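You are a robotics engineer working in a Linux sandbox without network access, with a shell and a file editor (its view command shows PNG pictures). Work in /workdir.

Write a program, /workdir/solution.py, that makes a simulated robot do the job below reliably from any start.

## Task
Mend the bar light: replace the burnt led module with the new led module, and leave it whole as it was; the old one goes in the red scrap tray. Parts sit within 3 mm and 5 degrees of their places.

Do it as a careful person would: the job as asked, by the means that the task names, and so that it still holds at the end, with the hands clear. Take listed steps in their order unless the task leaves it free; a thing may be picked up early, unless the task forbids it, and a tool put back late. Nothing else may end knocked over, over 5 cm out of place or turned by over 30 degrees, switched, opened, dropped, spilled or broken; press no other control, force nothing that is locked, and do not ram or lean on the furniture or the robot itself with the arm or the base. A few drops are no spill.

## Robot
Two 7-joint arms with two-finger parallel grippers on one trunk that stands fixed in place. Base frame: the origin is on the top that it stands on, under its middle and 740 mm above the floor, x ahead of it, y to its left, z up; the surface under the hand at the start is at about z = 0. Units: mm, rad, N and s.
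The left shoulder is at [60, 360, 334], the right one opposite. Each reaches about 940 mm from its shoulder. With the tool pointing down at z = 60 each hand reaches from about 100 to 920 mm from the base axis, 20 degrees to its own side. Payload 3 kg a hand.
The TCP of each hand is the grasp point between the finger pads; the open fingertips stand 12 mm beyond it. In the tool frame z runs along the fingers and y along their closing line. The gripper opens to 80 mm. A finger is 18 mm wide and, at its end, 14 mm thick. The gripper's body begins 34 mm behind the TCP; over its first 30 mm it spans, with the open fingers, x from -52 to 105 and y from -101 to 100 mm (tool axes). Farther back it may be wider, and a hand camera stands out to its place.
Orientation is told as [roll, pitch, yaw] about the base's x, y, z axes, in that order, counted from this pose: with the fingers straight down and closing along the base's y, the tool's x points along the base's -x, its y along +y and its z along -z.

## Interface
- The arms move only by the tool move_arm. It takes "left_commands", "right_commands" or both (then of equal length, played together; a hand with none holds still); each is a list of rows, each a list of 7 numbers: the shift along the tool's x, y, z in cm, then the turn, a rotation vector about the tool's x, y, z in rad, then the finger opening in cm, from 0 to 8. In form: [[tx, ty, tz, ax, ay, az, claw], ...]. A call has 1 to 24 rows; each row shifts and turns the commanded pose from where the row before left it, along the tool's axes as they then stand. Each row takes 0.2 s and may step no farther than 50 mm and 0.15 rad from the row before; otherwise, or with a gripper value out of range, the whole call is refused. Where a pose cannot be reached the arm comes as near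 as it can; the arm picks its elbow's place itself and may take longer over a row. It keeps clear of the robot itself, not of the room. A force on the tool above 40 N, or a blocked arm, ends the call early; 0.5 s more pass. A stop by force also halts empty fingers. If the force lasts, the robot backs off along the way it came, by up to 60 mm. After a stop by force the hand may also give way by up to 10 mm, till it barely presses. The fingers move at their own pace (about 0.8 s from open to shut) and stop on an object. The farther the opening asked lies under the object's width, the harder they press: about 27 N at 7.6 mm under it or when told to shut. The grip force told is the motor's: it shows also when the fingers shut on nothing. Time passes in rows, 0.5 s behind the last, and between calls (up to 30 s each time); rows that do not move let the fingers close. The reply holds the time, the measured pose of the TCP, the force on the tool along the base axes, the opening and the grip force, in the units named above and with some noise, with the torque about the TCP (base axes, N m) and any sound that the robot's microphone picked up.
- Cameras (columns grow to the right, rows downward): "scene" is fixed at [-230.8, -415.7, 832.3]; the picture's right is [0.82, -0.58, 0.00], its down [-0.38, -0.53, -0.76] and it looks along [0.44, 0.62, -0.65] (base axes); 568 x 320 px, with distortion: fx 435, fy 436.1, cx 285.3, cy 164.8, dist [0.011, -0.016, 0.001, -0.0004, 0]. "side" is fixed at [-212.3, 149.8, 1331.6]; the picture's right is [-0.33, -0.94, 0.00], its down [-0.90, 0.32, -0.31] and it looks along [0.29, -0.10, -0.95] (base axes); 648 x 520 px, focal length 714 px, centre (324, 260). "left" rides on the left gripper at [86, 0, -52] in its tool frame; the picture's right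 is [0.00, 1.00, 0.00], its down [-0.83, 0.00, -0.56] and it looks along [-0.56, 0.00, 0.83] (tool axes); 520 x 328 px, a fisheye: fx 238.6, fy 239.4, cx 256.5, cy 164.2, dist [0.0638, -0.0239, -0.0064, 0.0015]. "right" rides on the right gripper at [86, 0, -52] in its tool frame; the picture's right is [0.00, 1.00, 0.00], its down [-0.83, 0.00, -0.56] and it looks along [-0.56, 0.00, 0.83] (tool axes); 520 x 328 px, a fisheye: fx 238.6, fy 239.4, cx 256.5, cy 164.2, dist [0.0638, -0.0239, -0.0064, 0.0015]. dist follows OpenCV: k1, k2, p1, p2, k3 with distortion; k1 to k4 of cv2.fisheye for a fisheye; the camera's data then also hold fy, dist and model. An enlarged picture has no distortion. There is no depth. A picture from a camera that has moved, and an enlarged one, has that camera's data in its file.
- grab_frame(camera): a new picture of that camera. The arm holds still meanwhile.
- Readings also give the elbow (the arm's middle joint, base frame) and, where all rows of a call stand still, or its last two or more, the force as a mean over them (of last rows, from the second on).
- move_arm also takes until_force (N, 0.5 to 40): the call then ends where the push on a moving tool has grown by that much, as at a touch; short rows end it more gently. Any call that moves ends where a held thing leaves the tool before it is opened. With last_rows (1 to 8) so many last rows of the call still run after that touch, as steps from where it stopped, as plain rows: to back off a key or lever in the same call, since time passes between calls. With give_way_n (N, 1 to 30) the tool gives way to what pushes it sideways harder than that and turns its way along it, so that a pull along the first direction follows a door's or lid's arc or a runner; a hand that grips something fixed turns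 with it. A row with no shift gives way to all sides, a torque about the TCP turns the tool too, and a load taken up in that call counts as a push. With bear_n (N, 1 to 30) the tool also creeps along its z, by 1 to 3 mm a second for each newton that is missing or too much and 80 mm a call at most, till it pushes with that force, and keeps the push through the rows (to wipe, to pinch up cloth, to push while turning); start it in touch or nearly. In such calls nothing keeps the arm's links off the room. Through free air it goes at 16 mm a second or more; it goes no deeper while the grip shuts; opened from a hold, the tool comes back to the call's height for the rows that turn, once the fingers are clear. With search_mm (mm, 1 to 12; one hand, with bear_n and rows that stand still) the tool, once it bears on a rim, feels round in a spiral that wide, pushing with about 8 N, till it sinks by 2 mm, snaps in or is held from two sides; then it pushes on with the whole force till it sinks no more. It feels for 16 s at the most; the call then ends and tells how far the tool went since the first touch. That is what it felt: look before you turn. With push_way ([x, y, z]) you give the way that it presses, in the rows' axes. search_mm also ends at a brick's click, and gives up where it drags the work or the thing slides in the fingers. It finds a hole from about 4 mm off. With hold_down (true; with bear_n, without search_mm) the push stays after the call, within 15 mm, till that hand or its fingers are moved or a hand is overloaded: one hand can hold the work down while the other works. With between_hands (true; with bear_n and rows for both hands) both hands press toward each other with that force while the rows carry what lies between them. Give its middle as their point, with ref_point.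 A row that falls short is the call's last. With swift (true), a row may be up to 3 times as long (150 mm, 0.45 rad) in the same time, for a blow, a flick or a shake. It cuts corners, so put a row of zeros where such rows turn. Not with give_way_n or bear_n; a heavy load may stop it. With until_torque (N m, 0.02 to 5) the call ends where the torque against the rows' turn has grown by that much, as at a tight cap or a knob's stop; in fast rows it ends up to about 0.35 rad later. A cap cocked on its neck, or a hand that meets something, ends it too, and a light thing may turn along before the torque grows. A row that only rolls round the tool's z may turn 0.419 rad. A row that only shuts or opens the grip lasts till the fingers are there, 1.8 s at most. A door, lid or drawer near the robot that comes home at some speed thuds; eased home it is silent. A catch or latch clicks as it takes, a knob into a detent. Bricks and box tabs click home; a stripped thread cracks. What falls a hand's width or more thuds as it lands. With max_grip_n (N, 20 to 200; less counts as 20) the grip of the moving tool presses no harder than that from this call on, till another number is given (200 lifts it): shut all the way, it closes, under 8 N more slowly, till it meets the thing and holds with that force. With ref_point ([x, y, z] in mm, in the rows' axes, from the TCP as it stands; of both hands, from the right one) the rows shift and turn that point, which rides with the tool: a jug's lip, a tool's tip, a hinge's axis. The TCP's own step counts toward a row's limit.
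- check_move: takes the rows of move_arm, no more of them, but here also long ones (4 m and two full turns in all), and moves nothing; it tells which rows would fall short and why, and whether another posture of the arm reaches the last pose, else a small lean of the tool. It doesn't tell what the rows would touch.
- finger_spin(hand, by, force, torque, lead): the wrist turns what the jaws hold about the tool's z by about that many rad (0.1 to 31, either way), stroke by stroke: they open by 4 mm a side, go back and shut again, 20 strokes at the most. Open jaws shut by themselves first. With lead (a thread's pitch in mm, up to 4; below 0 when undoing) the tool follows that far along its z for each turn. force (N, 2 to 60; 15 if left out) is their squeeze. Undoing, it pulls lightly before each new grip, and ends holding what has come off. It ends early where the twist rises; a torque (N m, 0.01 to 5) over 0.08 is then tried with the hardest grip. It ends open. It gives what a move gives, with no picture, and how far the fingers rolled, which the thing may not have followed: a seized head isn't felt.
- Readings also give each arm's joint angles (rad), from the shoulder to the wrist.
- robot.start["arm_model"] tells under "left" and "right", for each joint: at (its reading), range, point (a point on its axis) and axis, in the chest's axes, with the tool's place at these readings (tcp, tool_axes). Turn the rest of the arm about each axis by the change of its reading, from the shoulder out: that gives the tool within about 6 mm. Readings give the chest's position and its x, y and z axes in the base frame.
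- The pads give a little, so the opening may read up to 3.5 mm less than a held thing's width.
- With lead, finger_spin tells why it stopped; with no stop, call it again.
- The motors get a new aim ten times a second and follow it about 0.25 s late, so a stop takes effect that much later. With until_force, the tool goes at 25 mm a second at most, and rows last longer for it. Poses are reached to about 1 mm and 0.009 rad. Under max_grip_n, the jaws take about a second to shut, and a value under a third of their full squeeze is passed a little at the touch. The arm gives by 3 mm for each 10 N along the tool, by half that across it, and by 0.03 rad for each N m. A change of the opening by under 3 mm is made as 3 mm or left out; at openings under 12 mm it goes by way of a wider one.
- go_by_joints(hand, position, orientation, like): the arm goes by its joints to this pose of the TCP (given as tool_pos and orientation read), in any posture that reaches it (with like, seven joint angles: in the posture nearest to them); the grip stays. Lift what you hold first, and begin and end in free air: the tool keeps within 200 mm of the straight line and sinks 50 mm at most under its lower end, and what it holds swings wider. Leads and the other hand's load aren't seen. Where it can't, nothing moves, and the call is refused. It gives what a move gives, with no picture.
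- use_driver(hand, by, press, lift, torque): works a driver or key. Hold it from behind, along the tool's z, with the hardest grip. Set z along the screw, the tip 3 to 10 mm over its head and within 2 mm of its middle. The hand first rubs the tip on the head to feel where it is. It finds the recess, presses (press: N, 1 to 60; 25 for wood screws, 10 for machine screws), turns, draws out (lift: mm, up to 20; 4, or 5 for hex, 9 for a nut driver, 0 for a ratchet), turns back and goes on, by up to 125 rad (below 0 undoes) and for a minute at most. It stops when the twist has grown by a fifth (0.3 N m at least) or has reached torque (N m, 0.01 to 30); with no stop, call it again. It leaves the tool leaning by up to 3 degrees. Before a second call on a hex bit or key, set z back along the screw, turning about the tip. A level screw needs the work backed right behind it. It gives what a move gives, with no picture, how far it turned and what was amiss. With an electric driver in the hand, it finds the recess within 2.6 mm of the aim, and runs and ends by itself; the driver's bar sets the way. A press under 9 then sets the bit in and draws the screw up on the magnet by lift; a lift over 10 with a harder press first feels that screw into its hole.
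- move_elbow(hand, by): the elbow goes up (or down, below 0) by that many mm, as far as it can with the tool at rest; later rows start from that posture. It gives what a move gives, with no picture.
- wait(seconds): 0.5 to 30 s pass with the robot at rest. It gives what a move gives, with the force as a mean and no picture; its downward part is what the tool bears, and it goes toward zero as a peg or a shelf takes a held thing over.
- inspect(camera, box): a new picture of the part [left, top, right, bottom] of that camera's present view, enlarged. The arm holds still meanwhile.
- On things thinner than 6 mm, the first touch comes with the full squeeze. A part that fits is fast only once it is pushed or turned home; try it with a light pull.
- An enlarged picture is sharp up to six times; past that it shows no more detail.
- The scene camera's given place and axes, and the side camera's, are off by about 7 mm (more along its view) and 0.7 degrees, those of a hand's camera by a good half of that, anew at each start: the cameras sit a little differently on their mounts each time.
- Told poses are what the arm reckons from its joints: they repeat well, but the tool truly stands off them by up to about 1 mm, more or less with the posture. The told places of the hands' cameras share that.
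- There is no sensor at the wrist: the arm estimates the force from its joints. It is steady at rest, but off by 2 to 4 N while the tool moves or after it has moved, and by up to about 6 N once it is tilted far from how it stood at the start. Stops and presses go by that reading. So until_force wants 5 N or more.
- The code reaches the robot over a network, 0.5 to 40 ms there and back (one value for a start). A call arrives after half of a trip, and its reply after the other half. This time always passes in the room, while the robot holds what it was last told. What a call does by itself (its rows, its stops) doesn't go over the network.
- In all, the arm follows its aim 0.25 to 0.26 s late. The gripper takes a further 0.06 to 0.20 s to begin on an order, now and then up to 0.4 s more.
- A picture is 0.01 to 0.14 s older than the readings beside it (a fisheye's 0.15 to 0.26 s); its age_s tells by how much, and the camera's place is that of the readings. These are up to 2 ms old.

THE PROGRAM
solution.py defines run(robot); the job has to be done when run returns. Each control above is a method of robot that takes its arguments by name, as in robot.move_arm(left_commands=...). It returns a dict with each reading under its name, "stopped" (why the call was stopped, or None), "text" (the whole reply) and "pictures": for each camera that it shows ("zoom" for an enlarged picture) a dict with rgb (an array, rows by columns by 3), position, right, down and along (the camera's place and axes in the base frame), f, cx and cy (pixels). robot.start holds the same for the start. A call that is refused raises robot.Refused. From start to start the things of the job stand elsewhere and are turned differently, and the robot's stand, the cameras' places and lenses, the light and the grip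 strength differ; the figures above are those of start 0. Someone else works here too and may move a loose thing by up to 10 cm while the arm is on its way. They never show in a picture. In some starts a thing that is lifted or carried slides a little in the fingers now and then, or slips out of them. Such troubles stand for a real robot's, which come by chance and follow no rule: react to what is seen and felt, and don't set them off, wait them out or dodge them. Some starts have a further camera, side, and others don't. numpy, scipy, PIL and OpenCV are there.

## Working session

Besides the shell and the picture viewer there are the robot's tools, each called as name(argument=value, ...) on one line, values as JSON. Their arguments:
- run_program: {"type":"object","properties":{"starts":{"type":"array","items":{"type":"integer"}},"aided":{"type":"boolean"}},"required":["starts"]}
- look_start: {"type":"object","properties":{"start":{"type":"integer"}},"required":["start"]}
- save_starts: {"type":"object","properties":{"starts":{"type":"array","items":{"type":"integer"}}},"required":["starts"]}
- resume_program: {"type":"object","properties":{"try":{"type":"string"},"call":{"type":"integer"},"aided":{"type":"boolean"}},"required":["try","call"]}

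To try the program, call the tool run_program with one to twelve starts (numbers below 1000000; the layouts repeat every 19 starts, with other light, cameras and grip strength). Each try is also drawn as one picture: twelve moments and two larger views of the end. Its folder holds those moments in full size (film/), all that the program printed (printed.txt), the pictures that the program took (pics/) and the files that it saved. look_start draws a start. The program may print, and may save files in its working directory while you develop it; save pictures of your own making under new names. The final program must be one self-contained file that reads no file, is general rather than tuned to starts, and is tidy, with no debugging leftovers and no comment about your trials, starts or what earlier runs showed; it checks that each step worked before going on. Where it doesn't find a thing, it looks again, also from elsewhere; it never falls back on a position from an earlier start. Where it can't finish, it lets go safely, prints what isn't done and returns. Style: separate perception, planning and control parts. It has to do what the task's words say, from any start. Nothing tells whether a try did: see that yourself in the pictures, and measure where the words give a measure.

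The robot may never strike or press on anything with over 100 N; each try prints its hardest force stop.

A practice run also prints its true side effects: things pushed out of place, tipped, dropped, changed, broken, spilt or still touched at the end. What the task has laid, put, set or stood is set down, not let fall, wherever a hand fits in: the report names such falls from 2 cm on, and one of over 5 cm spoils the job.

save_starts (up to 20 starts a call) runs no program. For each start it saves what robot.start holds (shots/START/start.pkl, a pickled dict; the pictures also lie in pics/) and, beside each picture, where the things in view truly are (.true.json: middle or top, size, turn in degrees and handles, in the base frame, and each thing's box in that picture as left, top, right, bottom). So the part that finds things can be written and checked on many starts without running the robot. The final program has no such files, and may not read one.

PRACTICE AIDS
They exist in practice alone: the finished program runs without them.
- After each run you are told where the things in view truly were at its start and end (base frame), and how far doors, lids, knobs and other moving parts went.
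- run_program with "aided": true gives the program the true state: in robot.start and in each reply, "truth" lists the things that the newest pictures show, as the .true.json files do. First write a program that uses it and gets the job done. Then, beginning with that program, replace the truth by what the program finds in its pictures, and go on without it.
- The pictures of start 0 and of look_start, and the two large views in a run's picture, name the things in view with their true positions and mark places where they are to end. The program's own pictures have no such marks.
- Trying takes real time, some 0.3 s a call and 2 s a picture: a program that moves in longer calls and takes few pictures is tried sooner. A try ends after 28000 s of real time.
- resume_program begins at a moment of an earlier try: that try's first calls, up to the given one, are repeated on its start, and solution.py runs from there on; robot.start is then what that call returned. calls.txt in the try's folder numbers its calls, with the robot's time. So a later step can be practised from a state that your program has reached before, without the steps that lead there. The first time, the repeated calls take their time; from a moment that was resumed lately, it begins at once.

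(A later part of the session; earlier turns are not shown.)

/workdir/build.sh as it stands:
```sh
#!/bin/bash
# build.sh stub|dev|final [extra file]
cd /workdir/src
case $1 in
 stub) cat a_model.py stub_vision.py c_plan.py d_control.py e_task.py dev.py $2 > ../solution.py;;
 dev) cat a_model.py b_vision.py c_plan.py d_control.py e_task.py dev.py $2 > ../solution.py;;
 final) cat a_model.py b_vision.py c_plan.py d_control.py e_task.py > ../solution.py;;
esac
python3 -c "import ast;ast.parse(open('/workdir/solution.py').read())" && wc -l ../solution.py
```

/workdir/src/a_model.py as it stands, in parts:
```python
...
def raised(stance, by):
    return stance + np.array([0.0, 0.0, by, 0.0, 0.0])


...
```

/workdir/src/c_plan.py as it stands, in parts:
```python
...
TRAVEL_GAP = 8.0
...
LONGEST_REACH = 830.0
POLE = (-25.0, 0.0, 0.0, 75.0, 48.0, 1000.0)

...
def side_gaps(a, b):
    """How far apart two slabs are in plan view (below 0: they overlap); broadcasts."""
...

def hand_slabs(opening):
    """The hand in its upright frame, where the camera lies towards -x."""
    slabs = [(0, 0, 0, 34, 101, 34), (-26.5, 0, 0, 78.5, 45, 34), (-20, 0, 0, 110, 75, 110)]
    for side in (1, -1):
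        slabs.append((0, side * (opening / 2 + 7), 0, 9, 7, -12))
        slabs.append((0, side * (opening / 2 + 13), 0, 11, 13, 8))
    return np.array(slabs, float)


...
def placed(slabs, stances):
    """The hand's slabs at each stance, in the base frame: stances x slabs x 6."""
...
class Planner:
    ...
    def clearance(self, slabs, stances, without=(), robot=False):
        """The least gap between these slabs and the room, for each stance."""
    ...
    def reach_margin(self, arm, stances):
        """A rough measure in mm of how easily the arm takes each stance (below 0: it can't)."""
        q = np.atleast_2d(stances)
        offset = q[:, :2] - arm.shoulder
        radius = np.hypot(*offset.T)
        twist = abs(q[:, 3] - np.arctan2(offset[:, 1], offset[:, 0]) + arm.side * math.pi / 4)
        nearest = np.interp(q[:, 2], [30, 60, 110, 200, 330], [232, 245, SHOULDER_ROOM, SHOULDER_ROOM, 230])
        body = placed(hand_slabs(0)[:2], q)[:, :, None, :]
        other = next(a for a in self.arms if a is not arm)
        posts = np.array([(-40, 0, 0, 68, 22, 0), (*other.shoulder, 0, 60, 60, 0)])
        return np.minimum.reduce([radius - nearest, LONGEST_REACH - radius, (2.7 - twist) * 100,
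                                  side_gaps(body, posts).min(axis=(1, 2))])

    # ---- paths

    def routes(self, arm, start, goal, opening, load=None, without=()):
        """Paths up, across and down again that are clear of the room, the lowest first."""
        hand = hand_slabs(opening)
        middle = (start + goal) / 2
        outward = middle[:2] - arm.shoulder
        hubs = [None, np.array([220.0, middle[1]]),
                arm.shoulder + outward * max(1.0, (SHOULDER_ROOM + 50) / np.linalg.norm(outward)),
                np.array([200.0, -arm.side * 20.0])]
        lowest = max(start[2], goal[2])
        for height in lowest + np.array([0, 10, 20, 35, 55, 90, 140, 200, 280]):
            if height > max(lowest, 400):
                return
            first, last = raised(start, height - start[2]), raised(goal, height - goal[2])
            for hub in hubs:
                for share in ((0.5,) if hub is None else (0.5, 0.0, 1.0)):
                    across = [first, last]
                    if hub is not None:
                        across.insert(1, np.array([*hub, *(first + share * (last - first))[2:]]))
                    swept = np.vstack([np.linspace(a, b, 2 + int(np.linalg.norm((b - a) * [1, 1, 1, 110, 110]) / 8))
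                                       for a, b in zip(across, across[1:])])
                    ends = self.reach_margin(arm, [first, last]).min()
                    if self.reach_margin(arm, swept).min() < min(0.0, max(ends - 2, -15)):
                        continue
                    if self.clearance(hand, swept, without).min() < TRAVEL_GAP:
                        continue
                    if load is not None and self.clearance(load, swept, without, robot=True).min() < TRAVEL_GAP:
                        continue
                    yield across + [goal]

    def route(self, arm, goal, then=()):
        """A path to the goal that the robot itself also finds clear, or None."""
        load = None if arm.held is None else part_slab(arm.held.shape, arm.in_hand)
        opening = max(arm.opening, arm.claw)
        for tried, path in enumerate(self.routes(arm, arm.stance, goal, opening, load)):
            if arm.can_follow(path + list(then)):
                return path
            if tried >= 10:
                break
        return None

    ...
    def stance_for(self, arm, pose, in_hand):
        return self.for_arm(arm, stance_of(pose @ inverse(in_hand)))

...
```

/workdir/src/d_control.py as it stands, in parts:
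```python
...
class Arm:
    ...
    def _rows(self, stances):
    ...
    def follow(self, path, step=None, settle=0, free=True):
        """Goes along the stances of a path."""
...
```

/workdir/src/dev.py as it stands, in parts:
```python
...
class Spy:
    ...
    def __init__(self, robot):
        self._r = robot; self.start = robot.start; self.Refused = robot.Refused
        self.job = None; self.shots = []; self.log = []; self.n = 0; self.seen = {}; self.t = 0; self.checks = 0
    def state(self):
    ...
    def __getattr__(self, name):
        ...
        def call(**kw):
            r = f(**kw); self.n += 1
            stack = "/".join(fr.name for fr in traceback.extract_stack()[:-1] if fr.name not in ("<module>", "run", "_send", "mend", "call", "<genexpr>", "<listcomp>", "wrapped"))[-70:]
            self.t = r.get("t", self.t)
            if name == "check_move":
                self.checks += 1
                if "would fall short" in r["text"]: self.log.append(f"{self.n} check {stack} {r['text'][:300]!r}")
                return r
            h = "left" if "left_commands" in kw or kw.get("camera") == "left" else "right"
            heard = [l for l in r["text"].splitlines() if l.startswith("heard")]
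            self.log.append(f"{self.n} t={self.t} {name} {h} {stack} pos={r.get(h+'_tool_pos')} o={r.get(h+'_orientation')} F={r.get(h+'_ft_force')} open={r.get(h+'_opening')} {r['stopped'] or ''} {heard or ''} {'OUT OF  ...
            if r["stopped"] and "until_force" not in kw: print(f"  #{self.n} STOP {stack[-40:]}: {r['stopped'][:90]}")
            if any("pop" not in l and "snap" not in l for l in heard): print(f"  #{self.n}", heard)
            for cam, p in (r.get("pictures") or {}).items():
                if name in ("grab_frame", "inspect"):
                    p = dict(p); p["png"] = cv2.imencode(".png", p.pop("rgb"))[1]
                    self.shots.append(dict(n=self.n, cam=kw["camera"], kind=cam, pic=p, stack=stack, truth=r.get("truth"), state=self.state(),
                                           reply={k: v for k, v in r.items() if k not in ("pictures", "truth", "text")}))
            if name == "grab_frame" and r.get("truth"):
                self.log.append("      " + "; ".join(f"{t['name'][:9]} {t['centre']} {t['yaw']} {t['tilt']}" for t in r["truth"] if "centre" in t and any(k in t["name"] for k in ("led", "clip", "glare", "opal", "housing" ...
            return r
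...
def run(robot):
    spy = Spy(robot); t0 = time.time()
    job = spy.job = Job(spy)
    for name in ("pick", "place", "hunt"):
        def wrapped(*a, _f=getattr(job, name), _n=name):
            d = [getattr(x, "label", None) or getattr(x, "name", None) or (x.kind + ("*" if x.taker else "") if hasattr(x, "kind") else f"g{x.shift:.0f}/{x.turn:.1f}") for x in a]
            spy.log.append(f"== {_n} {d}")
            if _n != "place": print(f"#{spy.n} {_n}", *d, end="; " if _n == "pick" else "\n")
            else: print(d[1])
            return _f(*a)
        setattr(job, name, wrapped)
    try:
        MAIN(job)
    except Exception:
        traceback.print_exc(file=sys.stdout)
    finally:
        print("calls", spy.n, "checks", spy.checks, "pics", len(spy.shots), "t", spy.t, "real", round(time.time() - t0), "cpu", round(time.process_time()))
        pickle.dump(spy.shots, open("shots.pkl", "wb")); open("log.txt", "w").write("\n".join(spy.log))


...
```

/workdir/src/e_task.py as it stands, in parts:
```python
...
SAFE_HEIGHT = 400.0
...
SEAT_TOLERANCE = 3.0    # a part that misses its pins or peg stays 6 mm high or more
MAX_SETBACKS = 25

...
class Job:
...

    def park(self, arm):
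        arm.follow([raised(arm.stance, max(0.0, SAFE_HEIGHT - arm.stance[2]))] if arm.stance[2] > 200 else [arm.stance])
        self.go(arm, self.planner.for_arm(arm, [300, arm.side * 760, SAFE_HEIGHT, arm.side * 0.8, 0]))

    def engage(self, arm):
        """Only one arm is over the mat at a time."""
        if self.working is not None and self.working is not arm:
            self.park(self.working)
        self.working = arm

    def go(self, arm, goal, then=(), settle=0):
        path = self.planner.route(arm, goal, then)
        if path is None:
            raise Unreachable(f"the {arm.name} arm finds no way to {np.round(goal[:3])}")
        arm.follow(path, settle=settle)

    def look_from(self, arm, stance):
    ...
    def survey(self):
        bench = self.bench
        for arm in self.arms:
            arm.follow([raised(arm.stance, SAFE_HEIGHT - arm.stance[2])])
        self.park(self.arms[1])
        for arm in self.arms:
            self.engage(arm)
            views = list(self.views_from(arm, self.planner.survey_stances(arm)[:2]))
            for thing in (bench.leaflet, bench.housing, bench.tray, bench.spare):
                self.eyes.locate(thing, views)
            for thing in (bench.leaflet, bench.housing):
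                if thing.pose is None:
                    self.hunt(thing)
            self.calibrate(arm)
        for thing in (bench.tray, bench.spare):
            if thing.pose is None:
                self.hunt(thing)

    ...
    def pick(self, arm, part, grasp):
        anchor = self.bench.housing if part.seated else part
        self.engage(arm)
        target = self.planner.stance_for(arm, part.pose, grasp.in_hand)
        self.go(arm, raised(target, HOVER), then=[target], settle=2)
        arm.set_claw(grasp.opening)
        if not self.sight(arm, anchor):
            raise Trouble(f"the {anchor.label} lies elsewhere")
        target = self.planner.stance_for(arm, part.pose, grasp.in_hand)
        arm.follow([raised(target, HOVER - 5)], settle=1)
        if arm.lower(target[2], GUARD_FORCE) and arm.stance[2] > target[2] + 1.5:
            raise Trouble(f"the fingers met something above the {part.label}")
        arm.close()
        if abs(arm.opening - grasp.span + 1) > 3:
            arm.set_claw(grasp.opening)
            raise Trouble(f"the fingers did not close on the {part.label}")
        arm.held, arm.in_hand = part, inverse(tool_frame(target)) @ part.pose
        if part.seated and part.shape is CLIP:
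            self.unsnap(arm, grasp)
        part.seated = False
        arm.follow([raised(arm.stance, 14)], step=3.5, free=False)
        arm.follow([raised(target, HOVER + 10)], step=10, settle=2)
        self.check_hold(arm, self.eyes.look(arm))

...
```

run_program(starts=[0], aided=true)

```text
start 0: the program ran to its end; ended at 471 s after 1058 calls; force stops 0; side effects: none; picture: runs/011_start0/film.png
truly, at the start (base frame, mm): bar light housing middle [241.0, 62.0, 26.0], turned -73.0 degrees; led module middle [218.0, 242.0, 17.0], turned -71.0 degrees; glare frame middle [241.0, 62.0, 25.0], turned -73.0 degrees; opal diffuser middle [241.0, 62.0, 36.0], turned -73.0 degrees; end clip middle [211.0, 160.0, 52.0], turned -73.0 degrees; end clip middle [272.0, -37.0, 52.0], turned -73.0 degrees; scrap top [230.0, -290.0, 4.0], turned -90.0 degrees; leaflet middle [447.0, 95.0, 133.0], turned -93.0 degrees; black antistatic tote middle [500.0, 440.0, 28.0], turned -91.0 degrees; red scrap tray middle [230.0, -290.0, 15.0], turned -90.0 degrees; module rest middle [218.0, 242.0, 6.0], turned 19.0 degrees; price list book middle [500.0, -410.0, 8.0], turned -94.0 degrees
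truly, at the end (base frame, mm): bar light housing middle [241.0, 62.0, 26.0], turned -73.0 degrees; led module middle [223.0, 119.0, 21.0], turned -73.0 degrees; led module middle [218.0, 242.0, 17.0], turned -71.0 degrees; led module middle [259.0, 4.0, 21.0], turned -73.0 degrees; glare frame middle [150.0, 23.0, 9.0], turned -75.0 degrees; opal diffuser middle [150.0, 23.0, 20.0], turned -75.0 degrees; end clip middle [54.0, 156.0, 8.0], turned -45.0 degrees; end clip middle [162.0, -133.0, 8.0], turned -90.0 degrees; burnt led module middle [229.0, -290.0, 9.0], turned 180.0 degrees; scrap top [230.0, -290.0, 4.0], turned -90.0 degrees; red scrap tray middle [230.0, -290.0, 15.0], turned -90.0 degrees; price list book middle [500.0, -410.0, 8.0], turned -94.0 degrees; cream tape roll middle [300.0, -700.0, 24.0], turned -90.0 degrees; boxed spare lens middle [140.0, -825.0, 20.0], turned -84.0 degrees; boxed suction cups middle [220.0, -940.0, 17.0], turned -87.0 degrees; black antistatic tote middle [500.0, -780.0, 28.0], turned -85.0 degrees
ick right new module g0/3.1; #830 pick right new module g-12/3.1; #834 pick right new module g12/3.1; #838 pick right new module g-12/3.1; setback: neither arm can move the new module
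#842 pick right new module g0/3.1; #846 pick right new module g12/3.1; #850 pick right new module g-12/3.1; #854 pick right new module g0/3.1; #858 pick right new module g12/3.1; #862 pick right new module g0/3.1; #866 pick right new module g-12/3.1; #870 pick right new module g12/3.1; #874 pick right new module g-12/3.1; setback: neither arm can move the new module
#878 pick right new module g0/3.1; #882 pick right new module g12/3.1; #886 pick right new module g-12/3.1; #890 pick right new module g0/3.1; #894 pick right new module g12/3.1; #898 pick right new module g0/3.1; #902 pick right new module g-12/3.1; #906 pick right new module g12/3.1; #910 pick right new module g-12/3.1; setback: neither arm can move the new module
#914 pick right new module g0/3.1; #918 pick right new module g12/3.1; #922 pick right new module g-12/3.1; #926 pick right new module g0/3.1; #930 pick right new module g12/3.1; #934 pick right new module g0/3.1; #938 pick right new module g-12/3.1; #942 pick right new module g12/3.1; #946 pick right new module g-12/3.1; setback: neither arm can move the new module
#950 pick right new module g0/3.1; #954 pick right new module g12/3.1; #958 pick right new module g-12/3.1; #962 pick right new module g0/3.1; #966 pick right new module g12/3.1; #970 pick right new module g0/3.1; #974 pick right new module g-12/3.1; #978 pick right new module g12/3.1; #982 pick right new module g-12/3.1; setback: neither arm can move the new module
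#986 pick right new module g0/3.1; #990 pick right new module g12/3.1; #994 pick right new module g-12/3.1; #998 pick right new module g0/3.1; #1002 pick right new module g12/3.1; #1006 pick right new module g0/3.1; #1010 pick right new module g-12/3.1; #1014 pick right new module g12/3.1; #1018 pick right new module g-12/3.1; setback: neither arm can move the new module
#1022 pick right new module g0/3.1; #1026 pick right new module g12/3.1; #1030 pick right new module g-12/3.1; #1034 pick right new module g0/3.1; #1038 pick right new module g12/3.1; #1042 pick right new module g0/3.1; #1046 pick right new module g-12/3.1; #1050 pick right new module g12/3.1; #1054 pick right new module g-12/3.1; setback: neither arm can move the new module
Not finished: too many setbacks
calls 1058 checks 715 pics 29 t 470.6 real 1557 cpu 102
```

```bash
cd /workdir && head -c 2500 runs/011_start0/printed.txt; echo; grep -v '^      ' runs/011_start0/log.txt | cut -c1-330 | awk 'NR<=175' | grep -v 'move_arm' | head -90
```

```text
#46 pick left end clip g0/0.0; aside
#68 pick right end clip g0/0.0; aside
#106 pick right cover g10/3.1; aside
slot 0
#130 pick left burnt module g0/0.0; scrap
#156 pick right new module g0/3.1; #160 pick right new module g12/3.1; #164 pick right new module g-12/3.1; #168 pick right new module g0/3.1; #172 pick right new module g12/3.1; #176 pick right new module g0/3.1; #180 pick right new module g-12/3.1; #184 pick right new module g12/3.1; #188 pick right new module g-12/3.1; setback: neither arm can move the new module
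#193 pick right new module g0/3.1; #197 pick right new module g12/3.1; #201 pick right new module g-12/3.1; #205 pick right new module g0/3.1; #209 pick right new module g12/3.1; #213 pick right new module g0/3.1; #217 pick right new module g-12/3.1; #221 pick right new module g12/3.1; #225 pick right new module g-12/3.1; setback: neither arm can move the new module
#230 pick right new module g0/3.1; #234 pick right new module g12/3.1; #238 pick right new module g-12/3.1; #242 pick right new module g0/3.1; #246 pick right new module g12/3.1; #250 pick right new module g0/3.1; #254 pick right new module g-12/3.1; #258 pick right new module g12/3.1; #262 pick right new module g-12/3.1; setback: neither arm can move the new module
#266 pick right new module g0/3.1; #270 pick right new module g12/3.1; #274 pick right new module g-12/3.1; #278 pick right new module g0/3.1; #282 pick right new module g12/3.1; #286 pick right new module g0/3.1; #290 pick right new module g-12/3.1; #294 pick right new module g12/3.1; #298 pick right new module g-12/3.1; setback: neither arm can move the new module
#302 pick right new module g0/3.1; #306 pick right new module g12/3.1; #310 pick right new module g-12/3.1; #314 pick right new module g0/3.1; #318 pick right new module g12/3.1; #322 pick right new module g0/3.1; #326 pick right new module g-12/3.1; #330 pick right new module g12/3.1; #334 pick right new module g-12/3.1; setback: neither arm can move the new module
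#338 pick right new module g0/3.1; #342 pick right new module g12/3.1; #346 pick right new module g-12/3.1; #350 pick right new module g0/3.1; #354 pick right new module g12/3.1; #358 pick right new module g0/3.1; #362 pick right new module g-12/3.1; #366 pick right new module g12/3.1; #370 pick right new module g-12/3.1; setback: neither arm can move the new module
#374 pick right new module g0/3.1; #378 pick right new module g12/3.1; #382 pick right new module g-12/3.1; #386 pick right n
8 t=11.5 grab_frame right _run_module_as_main/_run_code/MAIN/survey/views_from/look_from/look pos=None o=None F=None open=None   
11 t=14.4 grab_frame right _run_module_as_main/_run_code/MAIN/survey/views_from/look_from/look pos=None o=None F=None open=None   
14 t=16.4 grab_frame right dule_as_main/_run_code/MAIN/survey/calibrate/views_from/look_from/look pos=None o=None F=None open=None   
17 t=19.4 grab_frame right dule_as_main/_run_code/MAIN/survey/calibrate/views_from/look_from/look pos=None o=None F=None open=None   
20 t=22.8 grab_frame right dule_as_main/_run_code/MAIN/survey/calibrate/views_from/look_from/look pos=None o=None F=None open=None   
23 t=26.1 grab_frame right dule_as_main/_run_code/MAIN/survey/calibrate/views_from/look_from/look pos=None o=None F=None open=None   
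31 t=42.5 grab_frame left _run_module_as_main/_run_code/MAIN/survey/views_from/look_from/look pos=None o=None F=None open=None   
34 t=45.5 grab_frame left _run_module_as_main/_run_code/MAIN/survey/views_from/look_from/look pos=None o=None F=None open=None   
37 t=47.7 grab_frame left dule_as_main/_run_code/MAIN/survey/calibrate/views_from/look_from/look pos=None o=None F=None open=None   
40 t=51.8 grab_frame left dule_as_main/_run_code/MAIN/survey/calibrate/views_from/look_from/look pos=None o=None F=None open=None   
43 t=55.2 grab_frame left dule_as_main/_run_code/MAIN/survey/calibrate/views_from/look_from/look pos=None o=None F=None open=None   
46 t=58.6 grab_frame left dule_as_main/_run_code/MAIN/survey/calibrate/views_from/look_from/look pos=None o=None F=None open=None   
== pick ['left', 'end clip', 'g0/0.0']
50 t=63.3 grab_frame left _run_module_as_main/_run_code/MAIN/transfer/pick/sight/look pos=None o=None F=None open=None   
58 t=74.7 grab_frame left _run_module_as_main/_run_code/MAIN/transfer/pick/look pos=None o=None F=None open=None   
== place ['left', 'aside', 'g0/0.0']
61 t=78.0 grab_frame left un_code/MAIN/transfer/deliver/place/approach/views_from/look_from/look pos=None o=None F=None open=None   
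68 t=86.4 grab_frame left _run_module_as_main/_run_code/MAIN/transfer/deliver/place/confirm/look pos=None o=None F=None open=None   
== pick ['right', 'end clip', 'g0/0.0']
77 t=105.2 grab_frame right _run_module_as_main/_run_code/MAIN/transfer/pick/sight/look pos=None o=None F=None open=None   
85 t=116.5 grab_frame right _run_module_as_main/_run_code/MAIN/transfer/pick/look pos=None o=None F=None open=None   
== place ['right', 'aside', 'g0/0.0']
86 check ansfer/deliver/place/approach/views_from/look_from/go/route/can_follow 'right hand would fall short: row 2, 3 (row 2: the arm would meet the other arm; short by 47.0 mm and 0.07 rad; another posture of the arm reaches the last pose)'
87 check ansfer/deliver/place/approach/views_from/look_from/go/route/can_follow 'right hand would fall short: row 3, 4 (row 3: the arm would meet the other arm; short by 52.0 mm and 0.052 rad; another posture of the arm reaches the last pose)'
88 check ansfer/deliver/place/approach/views_from/look_from/go/route/can_follow 'right hand would fall short: row 3, 4 (row 3: the arm would meet the other arm; short by 52.0 mm and 0.07 rad; another posture of the arm reaches the last pose)'
89 check ansfer/deliver/place/approach/views_from/look_from/go/route/can_follow 'right hand would fall short: row 3, 4 (row 3: the arm would meet the other arm; short by 52.0 mm and 0.0 rad; another posture of the arm reaches the last pose)'
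90 check ansfer/deliver/place/approach/views_from/look_from/go/route/can_follow 'right hand would fall short: row 3, 4 (row 3: the arm would meet the other arm; short by 47.0 mm and 0.07 rad; another posture of the arm reaches the last pose)'
91 check ansfer/deliver/place/approach/views_from/look_from/go/route/can_follow 'right hand would fall short: row 3, 4 (row 3: the arm would meet the other arm; short by 47.0 mm and 0.14 rad; another posture of the arm reaches the last pose)'
92 check ansfer/deliver/place/approach/views_from/look_from/go/route/can_follow 'right hand would fall short: row 3, 4 (row 3: the arm would meet the other arm; short by 47.0 mm and 0.0 rad; another posture of the arm reaches the last pose)'
93 check ansfer/deliver/place/approach/views_from/look_from/go/route/can_follow 'right hand would fall short: row 3, 4 (row 3: the arm would meet the other arm; short by 17.0 mm and 0.017 rad; another posture of the arm reaches the last pose)'
94 check ansfer/deliver/place/approach/views_from/look_from/go/route/can_follow 'right hand would fall short: row 3, 4 (row 3: the arm would meet the other arm; short by 17.0 mm and 0.017 rad; another posture of the arm reaches the last pose)'
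95 check ansfer/deliver/place/approach/views_from/look_from/go/route/can_follow 'right hand would fall short: row 3, 4 (row 3: the arm would meet the other arm; short by 17.0 mm and 0.0 rad; another posture of the arm reaches the last pose)'
96 check ansfer/deliver/place/approach/views_from/look_from/go/route/can_follow 'right hand would fall short: row 2, 3 (row 2: the arm would meet the other arm; short by 47.0 mm and 0.07 rad; another posture of the arm reaches the last pose)'
99 t=120.2 grab_frame right un_code/MAIN/transfer/deliver/place/approach/views_from/look_from/look pos=None o=None F=None open=None   
106 t=128.7 grab_frame right _run_module_as_main/_run_code/MAIN/transfer/deliver/place/confirm/look pos=None o=None F=None open=None   
== pick ['right', 'cover', 'g10/3.1']
110 t=133.7 grab_frame right _run_module_as_main/_run_code/MAIN/transfer/pick/sight/look pos=None o=None F=None open=None   
117 t=143.7 grab_frame right _run_module_as_main/_run_code/MAIN/transfer/pick/look pos=None o=None F=None open=None   
== place ['right', 'aside', 'g10/3.1']
120 t=146.0 grab_frame right un_code/MAIN/transfer/deliver/place/approach/views_from/look_from/look pos=None o=None F=None open=None   
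127 t=155.2 grab_frame right _run_module_as_main/_run_code/MAIN/transfer/deliver/place/confirm/look pos=None o=None F=None open=None   
130 t=157.5 grab_frame right _as_main/_run_code/MAIN/next_move/find_burnt/views_from/look_from/look pos=None o=None F=None open=None   
== pick ['left', 'burnt module', 'g0/0.0']
139 t=174.8 grab_frame left _run_module_as_main/_run_code/MAIN/transfer/pick/sight/look pos=None o=None F=None open=None   
146 t=184.8 grab_frame left _run_module_as_main/_run_code/MAIN/transfer/pick/look pos=None o=None F=None open=None   
== place ['left', 'scrap', 'g0/0.0']
149 t=189.8 grab_frame left un_code/MAIN/transfer/deliver/place/approach/views_from/look_from/look pos=None o=None F=None open=None   
156 t=198.3 grab_frame left _run_module_as_main/_run_code/MAIN/transfer/deliver/place/confirm/look pos=None o=None F=None open=None   
== pick ['right', 'new module', 'g0/3.1']
158 check e_as_main/_run_code/MAIN/transfer/pick/engage/park/go/route/can_follow 'left hand would fall short: row 1, 2 (row 1: the arm would meet the other arm; short by 159.0 mm and 0.0 rad; another posture of the arm reaches the last pose)'
159 check e_as_main/_run_code/MAIN/transfer/pick/engage/park/go/route/can_follow 'left hand would fall short: row 1, 2 (row 1: the arm would meet the other arm; short by 159.0 mm and 0.0 rad; another posture of the arm reaches the last pose)'
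160 check e_as_main/_run_code/MAIN/transfer/pick/engage/park/go/route/can_follow 'left hand would fall short: row 1, 2 (row 1: the arm would meet the other arm; short by 159.0 mm and 0.0 rad; another posture of the arm reaches the last pose)'
== pick ['right', 'new module', 'g12/3.1']
162 check e_as_main/_run_code/MAIN/transfer/pick/engage/park/go/route/can_follow 'left hand would fall short: row 1, 2 (row 1: the arm would meet the other arm; short by 159.0 mm and 0.0 rad; another posture of the arm reaches the last pose)'
163 check e_as_main/_run_code/MAIN/transfer/pick/engage/park/go/route/can_follow 'left hand would fall short: row 1, 2 (row 1: the arm would meet the other arm; short by 159.0 mm and 0.0 rad; another posture of the arm reaches the last pose)'
164 check e_as_main/_run_code/MAIN/transfer/pick/engage/park/go/route/can_follow 'left hand would fall short: row 1, 2 (row 1: the arm would meet the other arm; short by 159.0 mm and 0.0 rad; another posture of the arm reaches the last pose)'
== pick ['right', 'new module', 'g-12/3.1']
166 check e_as_main/_run_code/MAIN/transfer/pick/engage/park/go/route/can_follow 'left hand would fall short: row 1, 2 (row 1: the arm would meet the other arm; short by 159.0 mm and 0.0 rad; another posture of the arm reaches the last pose)'
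167 check e_as_main/_run_code/MAIN/transfer/pick/engage/park/go/route/can_follow 'left hand would fall short: row 1, 2 (row 1: the arm would meet the other arm; short by 159.0 mm and 0.0 rad; another posture of the arm reaches the last pose)'
168 check e_as_main/_run_code/MAIN/transfer/pick/engage/park/go/route/can_follow 'left hand would fall short: row 1, 2 (row 1: the arm would meet the other arm; short by 159.0 mm and 0.0 rad; another posture of the arm reaches the last pose)'
== pick ['right', 'new module', 'g0/3.1']
170 check e_as_main/_run_code/MAIN/transfer/pick/engage/park/go/route/can_follow 'left hand would fall short: row 1, 2 (row 1: the arm would meet the other arm; short by 159.0 mm and 0.0 rad; another posture of the arm reaches the last pose)'
171 check e_as_main/_run_code/MAIN/transfer/pick/engage/park/go/route/can_follow 'left hand would fall short: row 1, 2 (row 1: the arm would meet the other arm; short by 159.0 mm and 0.0 rad; another posture of the arm reaches the last pose)'
172 check e_as_main/_run_code/MAIN/transfer/pick/engage/park/go/route/can_follow 'left hand would fall short: row 1, 2 (row 1: the arm would meet the other arm; short by 159.0 mm and 0.0 rad; another posture of the arm reaches the last pose)'
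== pick ['right', 'new module', 'g12/3.1']
174 check e_as_main/_run_code/MAIN/transfer/pick/engage/park/go/route/can_follow 'left hand would fall short: row 1, 2 (row 1: the arm would meet the other arm; short by 159.0 mm and 0.0 rad; another posture of the arm reaches the last pose)'
175 check e_as_main/_run_code/MAIN/transfer/pick/engage/park/go/route/can_follow 'left hand would fall short: row 1, 2 (row 1: the arm would meet the other arm; short by 159.0 mm and 0.0 rad; another posture of the arm reaches the last pose)'
176 check e_as_main/_run_code/MAIN/transfer/pick/engage/park/go/route/can_follow 'left hand would fall short: row 1, 2 (row 1: the arm would meet the other arm; short by 159.0 mm and 0.0 rad; another posture of the arm reaches the last pose)'
== pick ['right', 'new module', 'g0/3.1']
178 check e_as_main/_run_code/MAIN/transfer/pick/engage/park/go/route/can_follow 'left hand would fall short: row 1, 2 (row 1: the arm would meet the other arm; short by 158.0 mm and 0.0 rad; another posture of the arm reaches the last pose)'
179 check e_as_main/_run_code/MAIN/transfer/pick/engage/park/go/route/can_follow 'left hand would fall short: row 1, 2 (row 1: the arm would meet the other arm; short by 158.0 mm and 0.0 rad; another posture of the arm reaches the last pose)'
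180 check e_as_main/_run_code/MAIN/transfer/pick/engage/park/go/route/can_follow 'left hand would fall short: row 1, 2 (row 1: the arm would meet the other arm; short by 158.0 mm and 0.0 rad; another posture of the arm reaches the last pose)'
== pick ['right', 'new module', 'g-12/3.1']
182 check e_as_main/_run_code/MAIN/transfer/pick/engage/park/go/route/can_follow 'left hand would fall short: row 1, 2 (row 1: the arm would meet the other arm; short by 157.0 mm and 0.0 rad; another posture of the arm reaches the last pose)'
183 check e_as_main/_run_code/MAIN/transfer/pick/engage/park/go/route/can_follow 'left hand would fall short: row 1, 2 (row 1: the arm would meet the other arm; short by 157.0 mm and 0.0 rad; another posture of the arm reaches the last pose)'
184 check e_as_main/_run_code/MAIN/transfer/pick/engage/park/go/route/can_follow 'left hand would fall short: row 1, 2 (row 1: the arm would meet the other arm; short by 157.0 mm and 0.0 rad; another posture of the arm reaches the last pose)'
== pick ['right', 'new module', 'g12/3.1']
186 check e_as_main/_run_code/MAIN/transfer/pick/engage/park/go/route/can_follow 'left hand would fall short: row 1, 2 (row 1: the arm would meet the other arm; short by 157.0 mm and 0.0 rad; another posture of the arm reaches the last pose)'
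187 check e_as_main/_run_code/MAIN/transfer/pick/engage/park/go/route/can_follow 'left hand would fall short: row 1, 2 (row 1: the arm would meet the other arm; short by 157.0 mm and 0.0 rad; another posture of the arm reaches the last pose)'
188 check e_as_main/_run_code/MAIN/transfer/pick/engage/park/go/route/can_follow 'left hand would fall short: row 1, 2 (row 1: the arm would meet the other arm; short by 157.0 mm and 0.0 rad; another posture of the arm reaches the last pose)'
```

View /workdir/runs/011_start0/film.png

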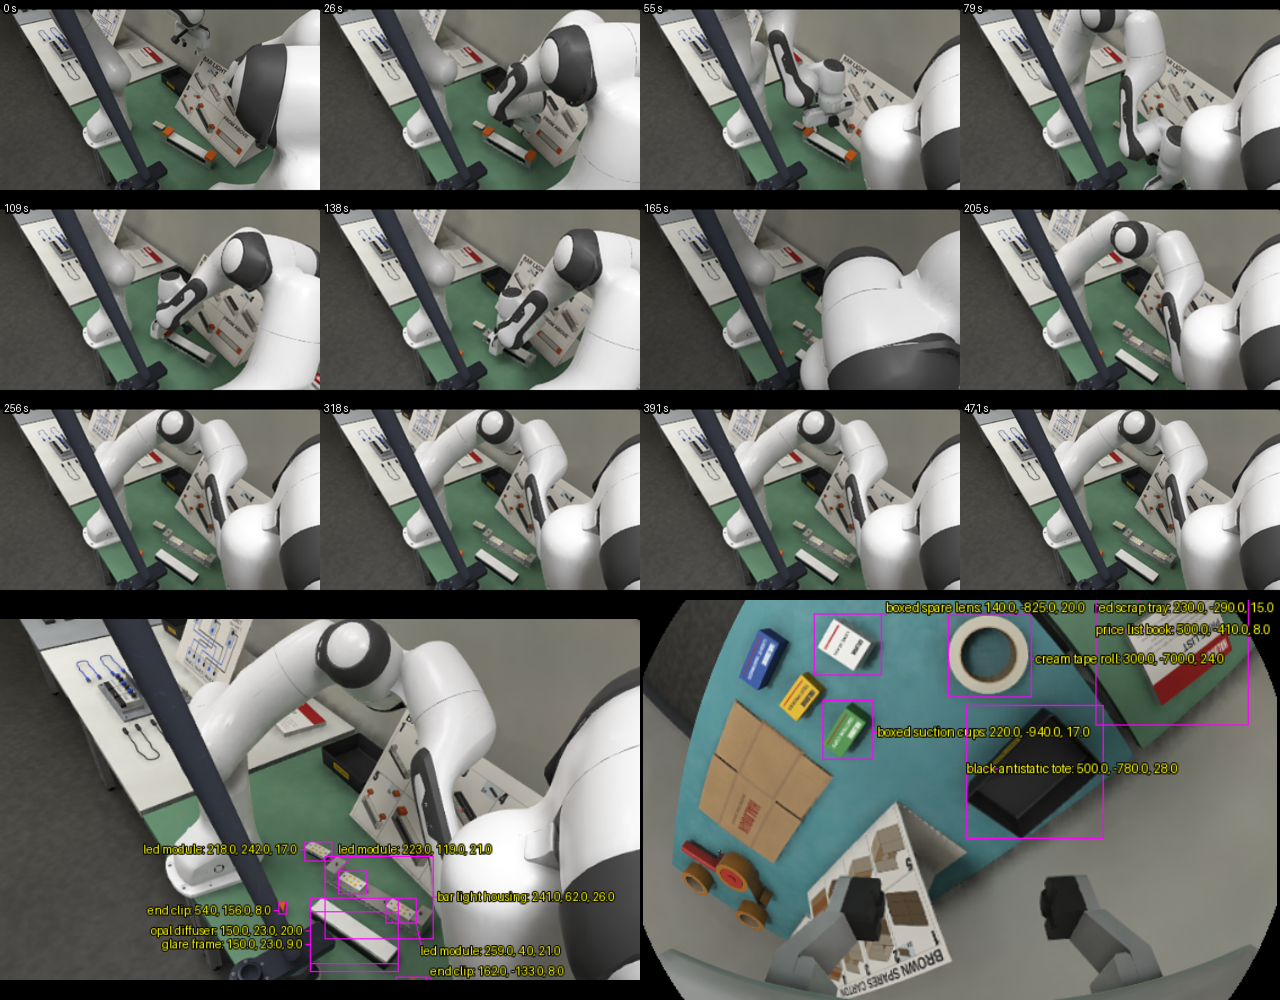

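```bash
cd /workdir && grep -v '^      ' runs/011_start0/log.txt | awk 'NR<=150' | grep 'move_arm' | sed 's/[^ ]*MAIN//; s/ move_arm//' | cut -c1-170 | awk 'NR<=8 || (NR>=36 && NR<=62) || NR>85'; python3 -c "
import pickle
st=pickle.load(open('shots/0/start.pkl','rb'))
print(st['arm_model']['left'])"
```

```text
1 t=1.4 right /survey/follow pos=[396.3, -108.9, 400.4] o=[0.0, -0.002, 0.0] F=[-0.8, 1.3, -1.2] open=80.1   
2 t=2.5 left /survey/follow pos=[460.3, 338.8, 399.7] o=[0.0, -0.002, 0.002] F=[0.3, 1.0, -0.1] open=80.1   
3 t=3.2 left /survey/park/follow pos=[460.9, 338.2, 399.9] o=[0.0, 0.0, 0.002] F=[-0.1, 1.0, 0.2] open=80.1   
5 t=6.5 left /survey/park/go/follow pos=[300.8, 760.1, 400.0] o=[0.002, 0.005, 0.797] F=[0.8, 0.3, 0.1] open=80.1   
7 t=11.5 right /survey/views_from/look_from/go/follow pos=[329.9, -329.6, 299.4] o=[0.0, 0.0, 2.1] F=[-1.3, -0.8, 0.8] open=80.1   
10 t=14.4 right /survey/views_from/look_from/go/follow pos=[229.2, -59.7, 299.6] o=[0.0, -0.002, 1.604] F=[-1.0, -0.8, -0.7] open=80.1   
13 t=16.4 right /survey/calibrate/views_from/look_from/go/follow pos=[240.9, -21.7, 229.9] o=[-0.002, -0.002, 1.573] F=[-1.5, 1.0, 0.0] open=80.1   
16 t=19.4 right /survey/calibrate/views_from/look_from/go/follow pos=[224.4, 45.8, 130.4] o=[0.002, 0.0, 0.784] F=[-1.8, 1.2, 0.3] open=80.1   
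69 t=87.4 left /transfer/pick/engage/park/follow pos=[161.9, -132.6, 54.6] o=[0.001, 0.003, -1.569] F=[-0.2, 0.9, 1.1] open=59.8   
71 t=92.9 left /transfer/pick/engage/park/go/follow pos=[357.1, 387.9, 399.3] o=[-0.003, 0.002, -0.115] F=[-0.1, -0.6, 0.2] open=59.8   
72 t=95.6 left /transfer/pick/engage/park/go/follow pos=[300.9, 760.7, 399.6] o=[0.0, 0.0, 0.799] F=[-0.7, 0.0, -0.6] open=59.8   
74 t=101.1 right /transfer/pick/go/follow pos=[238.6, 90.0, 399.6] o=[0.0, 0.002, 1.642] F=[0.4, 0.9, -1.7] open=80.1   
75 t=104.1 right /transfer/pick/go/follow pos=[211.8, 160.0, 87.4] o=[0.0, 0.0, 1.864] F=[-0.9, -0.3, 0.0] open=80.1   
76 t=105.2 right /transfer/pick/set_claw pos=[211.8, 159.9, 87.3] o=[0.0, 0.0, 1.864] F=[-0.7, -0.4, 0.1] open=60.0   
78 t=106.1 right /transfer/pick/follow pos=[211.7, 160.0, 82.1] o=[0.0, 0.0, 1.864] F=[0.1, 0.0, -0.4] open=60.0   
79 t=109.2 right /transfer/pick/lower pos=[211.6, 160.4, 58.1] o=[0.0, 0.0, 1.864] F=[-2.0, 0.1, -0.1] open=60.0   
80 t=111.3 right /transfer/pick/close/set_claw pos=[211.5, 160.4, 58.1] o=[0.0, 0.0, 1.864] F=[-2.0, 0.1, -0.1] open=43.9   
81 t=112.2 right /transfer/pick/close/set_claw pos=[211.5, 160.4, 58.1] o=[0.0, 0.0, 1.864] F=[-1.8, 0.1, 0.1] open=43.9   
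82 t=113.5 right /transfer/pick/unsnap/follow pos=[211.5, 160.1, 59.2] o=[0.0, 0.0, 1.869] F=[-1.7, 0.4, -0.1] open=43.9  ['heard: pop'] 
83 t=115.0 right /transfer/pick/follow pos=[211.2, 159.7, 72.8] o=[0.0, 0.0, 1.869] F=[-0.3, 0.7, -1.5] open=43.9   
84 t=116.5 right /transfer/pick/follow pos=[211.7, 160.5, 97.7] o=[0.0, 0.0, 1.869] F=[-1.3, 1.5, 0.0] open=43.9   
98 t=120.2 right /transfer/deliver/place/approach/views_from/look_from/go/follow pos=[54.4, 155.9, 43.2] o=[0.0, 0.0, 2.356] F=[-0.2, 0.8, 1.4] open=43.9   
101 t=121.6 right /transfer/deliver/place/approach/go/follow pos=[54.6, 155.8, 44.5] o=[0.0, 0.0, 2.356] F=[-0.3, 0.6, 0.9] open=43.9   
102 t=125.3 right /transfer/deliver/place/set_down/lower pos=[54.4, 156.0, 14.1] o=[0.0, 0.0, 2.356] F=[-1.2, 0.4, 1.7] open=43.9   
103 t=126.4 right /transfer/deliver/place/let_go/release/set_claw pos=[54.4, 156.0, 14.1] o=[0.0, 0.0, 2.356] F=[-1.0, 0.2, 1.9] open=59.8   
104 t=127.5 right /transfer/deliver/place/let_go/follow pos=[54.2, 155.5, 33.6] o=[0.0, 0.0, 2.356] F=[-0.1, 0.5, -0.8] open=59.8   
105 t=128.7 right /transfer/deliver/place/let_go/follow pos=[54.5, 155.7, 54.0] o=[0.0, 0.0, 2.356] F=[-0.2, 0.6, 0.1] open=59.8   
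108 t=132.7 right /transfer/pick/go/follow pos=[238.3, 71.1, 61.1] o=[-0.002, 0.0, 1.869] F=[-1.7, 0.7, 0.4] open=59.8   
109 t=133.7 right /transfer/pick/set_claw pos=[238.3, 71.1, 61.1] o=[-0.002, 0.0, 1.869] F=[-1.7, 0.6, 0.4] open=59.8   
111 t=134.6 right /transfer/pick/follow pos=[238.5, 71.2, 56.1] o=[-0.002, 0.0, 1.869] F=[-0.8, 0.2, 1.0] open=59.8   
112 t=137.7 right /transfer/pick/lower pos=[238.2, 71.2, 31.9] o=[-0.002, 0.0, 1.869] F=[-0.1, 1.7, -1.1] open=59.8   
113 t=139.7 right /transfer/pick/close/set_claw pos=[238.0, 71.3, 31.8] o=[-0.004, 0.0, 1.869] F=[-0.9, 1.5, -0.8] open=43.7   
114 t=140.7 right /transfer/pick/close/set_claw pos=[238.0, 71.3, 31.8] o=[-0.002, 0.001, 1.869] F=[-0.7, 1.7, -0.9] open=43.5   
115 t=142.2 right /transfer/pick/follow pos=[238.2, 71.3, 44.7] o=[-0.002, 0.0, 1.869] F=[-0.6, 0.1, -2.7] open=43.5   
116 t=143.7 right /transfer/pick/follow pos=[238.2, 71.2, 71.5] o=[-0.002, 0.0, 1.869] F=[-0.4, 1.2, -2.7] open=43.5   
154 t=197.2 left /transfer/deliver/place/let_go/follow pos=[230.2, -289.3, 37.9] o=[0.0, 0.003, 3.14] F=[0.5, -0.3, -1.9] open=42.2   
155 t=198.3 left /transfer/deliver/place/let_go/follow pos=[230.1, -290.2, 58.4] o=[0.0, 0.002, 3.14] F=[-1.7, 1.1, -0.5] open=42.2   
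157 t=199.0 left /transfer/pick/engage/park/follow pos=[230.2, -290.1, 58.3] o=[0.0, 0.002, 3.14] F=[-1.7, 1.1, -0.5] open=42.2   
161 t=199.8 left /transfer/pick/engage/park/follow pos=[230.2, -290.1, 58.3] o=[0.0, 0.002, 3.14] F=[-1.6, 1.0, -0.5] open=42.2   
165 t=200.6 left /transfer/pick/engage/park/follow pos=[230.2, -290.1, 58.3] o=[0.0, 0.002, 3.14] F=[-1.6, 1.0, -0.5] open=42.2   
{'at': [0.01798, -0.39951, 0.03456, 2.59042, 0.01658, 0.95033, 0.04084], 'range': [[-2.86234, 2.86234], [-1.72788, 1.72788], [-2.86234, 2.86234], [0.10472, 3.03687], [-2.86234, 2.86234], [-0.57596, 3.12414], [-3.64774, 2.07694]], 'point': [[60.0, 360.0, 0.0], [60.0, 360.0, 0.0], [-62.9, 362.2, 291.1], [13.0, 358.0, 323.2], [373.1, 342.1, 167.1], [373.1, 342.1, 167.1], [461.0, 338.6, 60.1]], 'axis': [[0.0, 0.0, -1.0], [0.018, 0.9998, 0.0], [0.3889, -0.007, -0.9212], [0.0498, 0.9987, 0.0134], [-0.813, 0.0327, 0.5813], [0.0402, 0.9992, -0.0001], [-0.0002, 0.0001, 1.0]], 'slides': [False, False, False, False, False, False, False], 'tcp': [461.0, 338.6, -39.9], 'tool_axes': [[-1.0, -0.0008, -0.0002], [-0.0008, 1.0, -0.0001], [0.0002, -0.0001, -1.0]]}
```

```bash
cd /workdir && cat > src/x_map.py <<'EOF'


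def MAIN(job):
    import re, json
    R, L = job.arms
    for arm in job.arms:
        arm.follow([raised(arm.stance, SAFE_HEIGHT - arm.stance[2])])
    out = []
    for name, park in (("A", [300, -760, 400, -0.8, 0]), ("B", [100, -900, 400, -1.3, 0]), ("D", [400, -850, 400, -0.8, 0])):
        R.follow([np.array(park, float)])
        if name == "A":
            L.follow([np.array([330, 200, 400, -0.8, 0]), np.array([230, 40, 400, -1.5, 0]), np.array([230, 40, 200, -1.5, 0])])
        for ang in (10, 45, 80):
            d = np.array([math.cos(math.radians(ang)), math.sin(math.radians(ang))])
            for z in (15, 70, 150):
                for yaw in (0, -1.57, -3.14):
                    radii = np.arange(270, 119, -15)
                    pts = [np.array([*(R.shoulder + d * r), z, yaw, 0]) for r in radii]
                    rows = L._rows([np.array([230, -40, 150, yaw, 0])] + pts)
                    text = job.eyes.robot.check_move(left_commands=rows)["text"]
                    m = re.search(r"short: row (\d+)", text)
                    r = None if not m else (radii[int(m.group(1)) - 2] if int(m.group(1)) > 1 else 999)
                    out.append((name, ang, z, yaw, r and int(r), text[:140]))
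    json.dump(out, open("map.json", "w"))
EOF
./build.sh stub x_map.py
```

```text
1213 ../solution.py
```

run_program(starts=[0], aided=true)

```text
start 0: the program ran to its end; ended at 16 s after 87 calls; force stops 0; side effects: none; picture: runs/012_start0/film.png
truly, at the start (base frame, mm): bar light housing middle [241.0, 62.0, 26.0], turned -73.0 degrees; led module middle [218.0, 242.0, 17.0], turned -71.0 degrees; glare frame middle [241.0, 62.0, 25.0], turned -73.0 degrees; opal diffuser middle [241.0, 62.0, 36.0], turned -73.0 degrees; end clip middle [211.0, 160.0, 52.0], turned -73.0 degrees; end clip middle [272.0, -37.0, 52.0], turned -73.0 degrees; scrap top [230.0, -290.0, 4.0], turned -90.0 degrees; leaflet middle [447.0, 95.0, 133.0], turned -93.0 degrees; black antistatic tote middle [500.0, 440.0, 28.0], turned -91.0 degrees; red scrap tray middle [230.0, -290.0, 15.0], turned -90.0 degrees; module rest middle [218.0, 242.0, 6.0], turned 19.0 degrees; price list book middle [500.0, -410.0, 8.0], turned -94.0 degrees
truly, at the end (base frame, mm): bar light housing middle [241.0, 62.0, 26.0], turned -73.0 degrees; led module middle [218.0, 242.0, 17.0], turned -71.0 degrees; glare frame middle [241.0, 62.0, 25.0], turned -73.0 degrees; opal diffuser middle [241.0, 62.0, 36.0], turned -73.0 degrees; end clip middle [211.0, 160.0, 52.0], turned -73.0 degrees; end clip middle [272.0, -37.0, 52.0], turned -73.0 degrees; scrap top [230.0, -290.0, 4.0], turned -90.0 degrees; leaflet middle [447.0, 95.0, 133.0], turned -93.0 degrees; module rest middle [218.0, 242.0, 6.0], turned 19.0 degrees; red scrap tray middle [230.0, -290.0, 15.0], turned -90.0 degrees; black antistatic tote middle [500.0, -780.0, 28.0], turned -85.0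 degrees; cream tape roll middle [300.0, -700.0, 24.0], turned -90.0 degrees; boxed suction cups middle [220.0, -940.0, 17.0], turned -87.0 degrees
calls 87 checks 81 pics 0 t 15.4 real 57 cpu 1
```

```bash
cd /workdir && python3 -c "
import json
o=json.load(open('runs/012_start0/map.json'))
print('first failing radius; cols: yaw 0,-90,-180')
for n in 'ABD':
  for a in (10,45,80):
    print(n,a,' | '.join('z%d: '%z+' '.join('%4s'%r[4] for r in o if r[:3]==[n,a,z]) for z in (15,70,150)))
print(set(r[5].split('(')[1].split(':')[1].split(';')[0] for r in o if r[4]))
"
```

```text
first failing radius; cols: yaw 0,-90,-180
A 10 z15:  210  195  150 | z70:  210  195  150 | z150:  180  180  180
A 45 z15:  165  150  165 | z70:  165  150  165 | z150:  150  150  150
A 80 z15:  195  150  195 | z70:  195  180  195 | z150:  180  180  180
B 10 z15:  210  195  150 | z70:  210  195  150 | z150:  180  180  180
B 45 z15:  165  150  165 | z70:  165  150  165 | z150:  150  150  165
B 80 z15:  195  150  195 | z70:  195  180  195 | z150:  180  180  180
D 10 z15:  210  195  150 | z70:  210  195  150 | z150:  195  180  180
D 45 z15:  165  150  165 | z70:  165  150  165 | z150:  150  150  150
D 80 z15:  195  150  195 | z70:  195  180  195 | z150:  180  180  180
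{' the arm would meet the other arm', " the arm would meet the robot's body"}
```

```bash
cd /workdir && python3 - <<'EOF'
p='/workdir/src/c_plan.py'; s=open(p).read()
s=s.replace('''def hand_slabs(opening):''','''def point_gaps(slabs, point):
    """How far a point is from each slab in plan view."""
    dx, dy = point[0] - slabs[..., 0], point[1] - slabs[..., 1]
    cos, sin = np.cos(slabs[..., 2]), np.sin(slabs[..., 2])
    return np.hypot(np.maximum(0, abs(dx * cos + dy * sin) - slabs[..., 3]),
                    np.maximum(0, abs(dy * cos - dx * sin) - slabs[..., 4]))


def hand_slabs(opening):''')
old=s[s.index("        body = placed(hand_slabs(0)[:2], q)"):s.index("    # ---- paths")]
s=s.replace(old,'''        body = placed(hand_slabs(0)[:2], q)
        other = next(a for a in self.arms if a is not arm).shoulder
        bulge = np.interp(q[:, 2], [70, 150, 240], [165, 200, 280])
        return np.minimum.reduce([radius - nearest, LONGEST_REACH - radius, (2.7 - twist) * 100,
                                  side_gaps(body, np.array(POLE_KEEP_OFF)).min(axis=1),
                                  point_gaps(body, other).min(axis=1) - BASE_ROOM,
                                  np.hypot(*(q[:, :2] - other).T) - bulge])

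''')
s=s.replace('''POLE = (''','''BASE_ROOM = 105.0       # between the hand's body and the axis of the other arm's base
EMPTY_TRAVEL = 80.0     # empty fingers travel above everything that lies on the mat
POLE_KEEP_OFF = (-40.0, 0.0, 0.0, 68.0, 22.0, 1000.0)
POLE = (''')
old=s[s.index("        lowest = max(start[2], goal[2])"):s.index("                    swept = np.vstack")]
s=s.replace(old,'''        lowest = min(start[2], goal[2])
        if load is None and np.hypot(*(goal - start)[:2]) > 25:
            lowest = max(lowest, EMPTY_TRAVEL)
        for height in lowest + np.array([0, 10, 20, 35, 55, 90, 140, 200, 280]):
            if height > max(start[2], goal[2], 400):
                return
            first, last = raised(start, max(0, height - start[2])), raised(goal, max(0, height - goal[2]))
            for hub in hubs:
                for share in ((0.5,) if hub is None else (0.5, 0.0, 1.0)):
                    across = [first, last]
                    if hub is not None:
                        across.insert(1, np.array([*hub, height, *(first + share * (last - first))[3:]]))
''')
s=s.replace("self.clearance(hand, swept, without).min() < TRAVEL_GAP","self.clearance(hand, swept, without).min() < TRAVEL_GAP - 1")
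s=s.replace("if tried >= 10:","if tried >= 5:")
open(p,'w').write(s)
p='/workdir/src/e_task.py'; s=open(p).read()
old=s[s.index("    def park(self, arm):"):s.index("    def go(self")]
s=s.replace(old,'''    def park(self, arm):
        if arm.stance[2] < 290:
            self.go(arm, np.array([230, arm.side * 60, 290, -arm.side * 0.8, 0]))
        self.go(arm, np.array([300, arm.side * 760, SAFE_HEIGHT, arm.side * 0.8, 0]))

    def engage(self, arm, toward=None):
        """Only one arm is over the mat at a time."""
        if self.working is arm:
            return
        if self.working is not None:
            self.park(self.working)
        self.working = arm
        if toward is not None:
            self.go(arm, np.array([230, arm.side * 60, 290, -arm.side * 0.8, 0]))

''')
s=s.replace('''        self.engage(arm)
        target = self.planner.stance_for(arm, part.pose, grasp.in_hand)
''','''        target = self.planner.stance_for(arm, part.pose, grasp.in_hand)
        self.engage(arm, target)
''')
s=s.replace("MAX_SETBACKS = 25","MAX_SETBACKS = 6")
open(p,'w').write(s)
p='/workdir/src/dev.py'; s=open(p).read()
s=s.replace('''("<module>", "run",''','''("_run_module_as_main", "_run_code", "MAIN", "views_from", "look_from", "transfer", "deliver", "<module>", "run",''')
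s=s.replace('''h = "left" if''','''if "left_tool_pos" in r: self.last = r
            h = "left" if''')
s=s.replace("for k, v in r.items() if k not in","for k, v in self.last.items() if k not in")
s=s.replace("self.checks = 0","self.checks = 0; self.last = robot.start")
s=s.replace('''            r = f(**kw); self.n += 1
''','''            if self.n > 900 or self.failed > 60: raise SystemError("too long")
            r = f(**kw); self.n += 1
''').replace("self.checks = 0;","self.checks = 0; self.failed = 0;").replace('''r["text"]: self.log''','''r["text"]: self.failed += 1; self.log''')
s=s.replace('''"checks", spy.checks,''','''"checks", spy.checks, "failed", spy.failed,''')
open(p,'w').write(s)
EOF
./build.sh stub
```

```text
1211 ../solution.py
```

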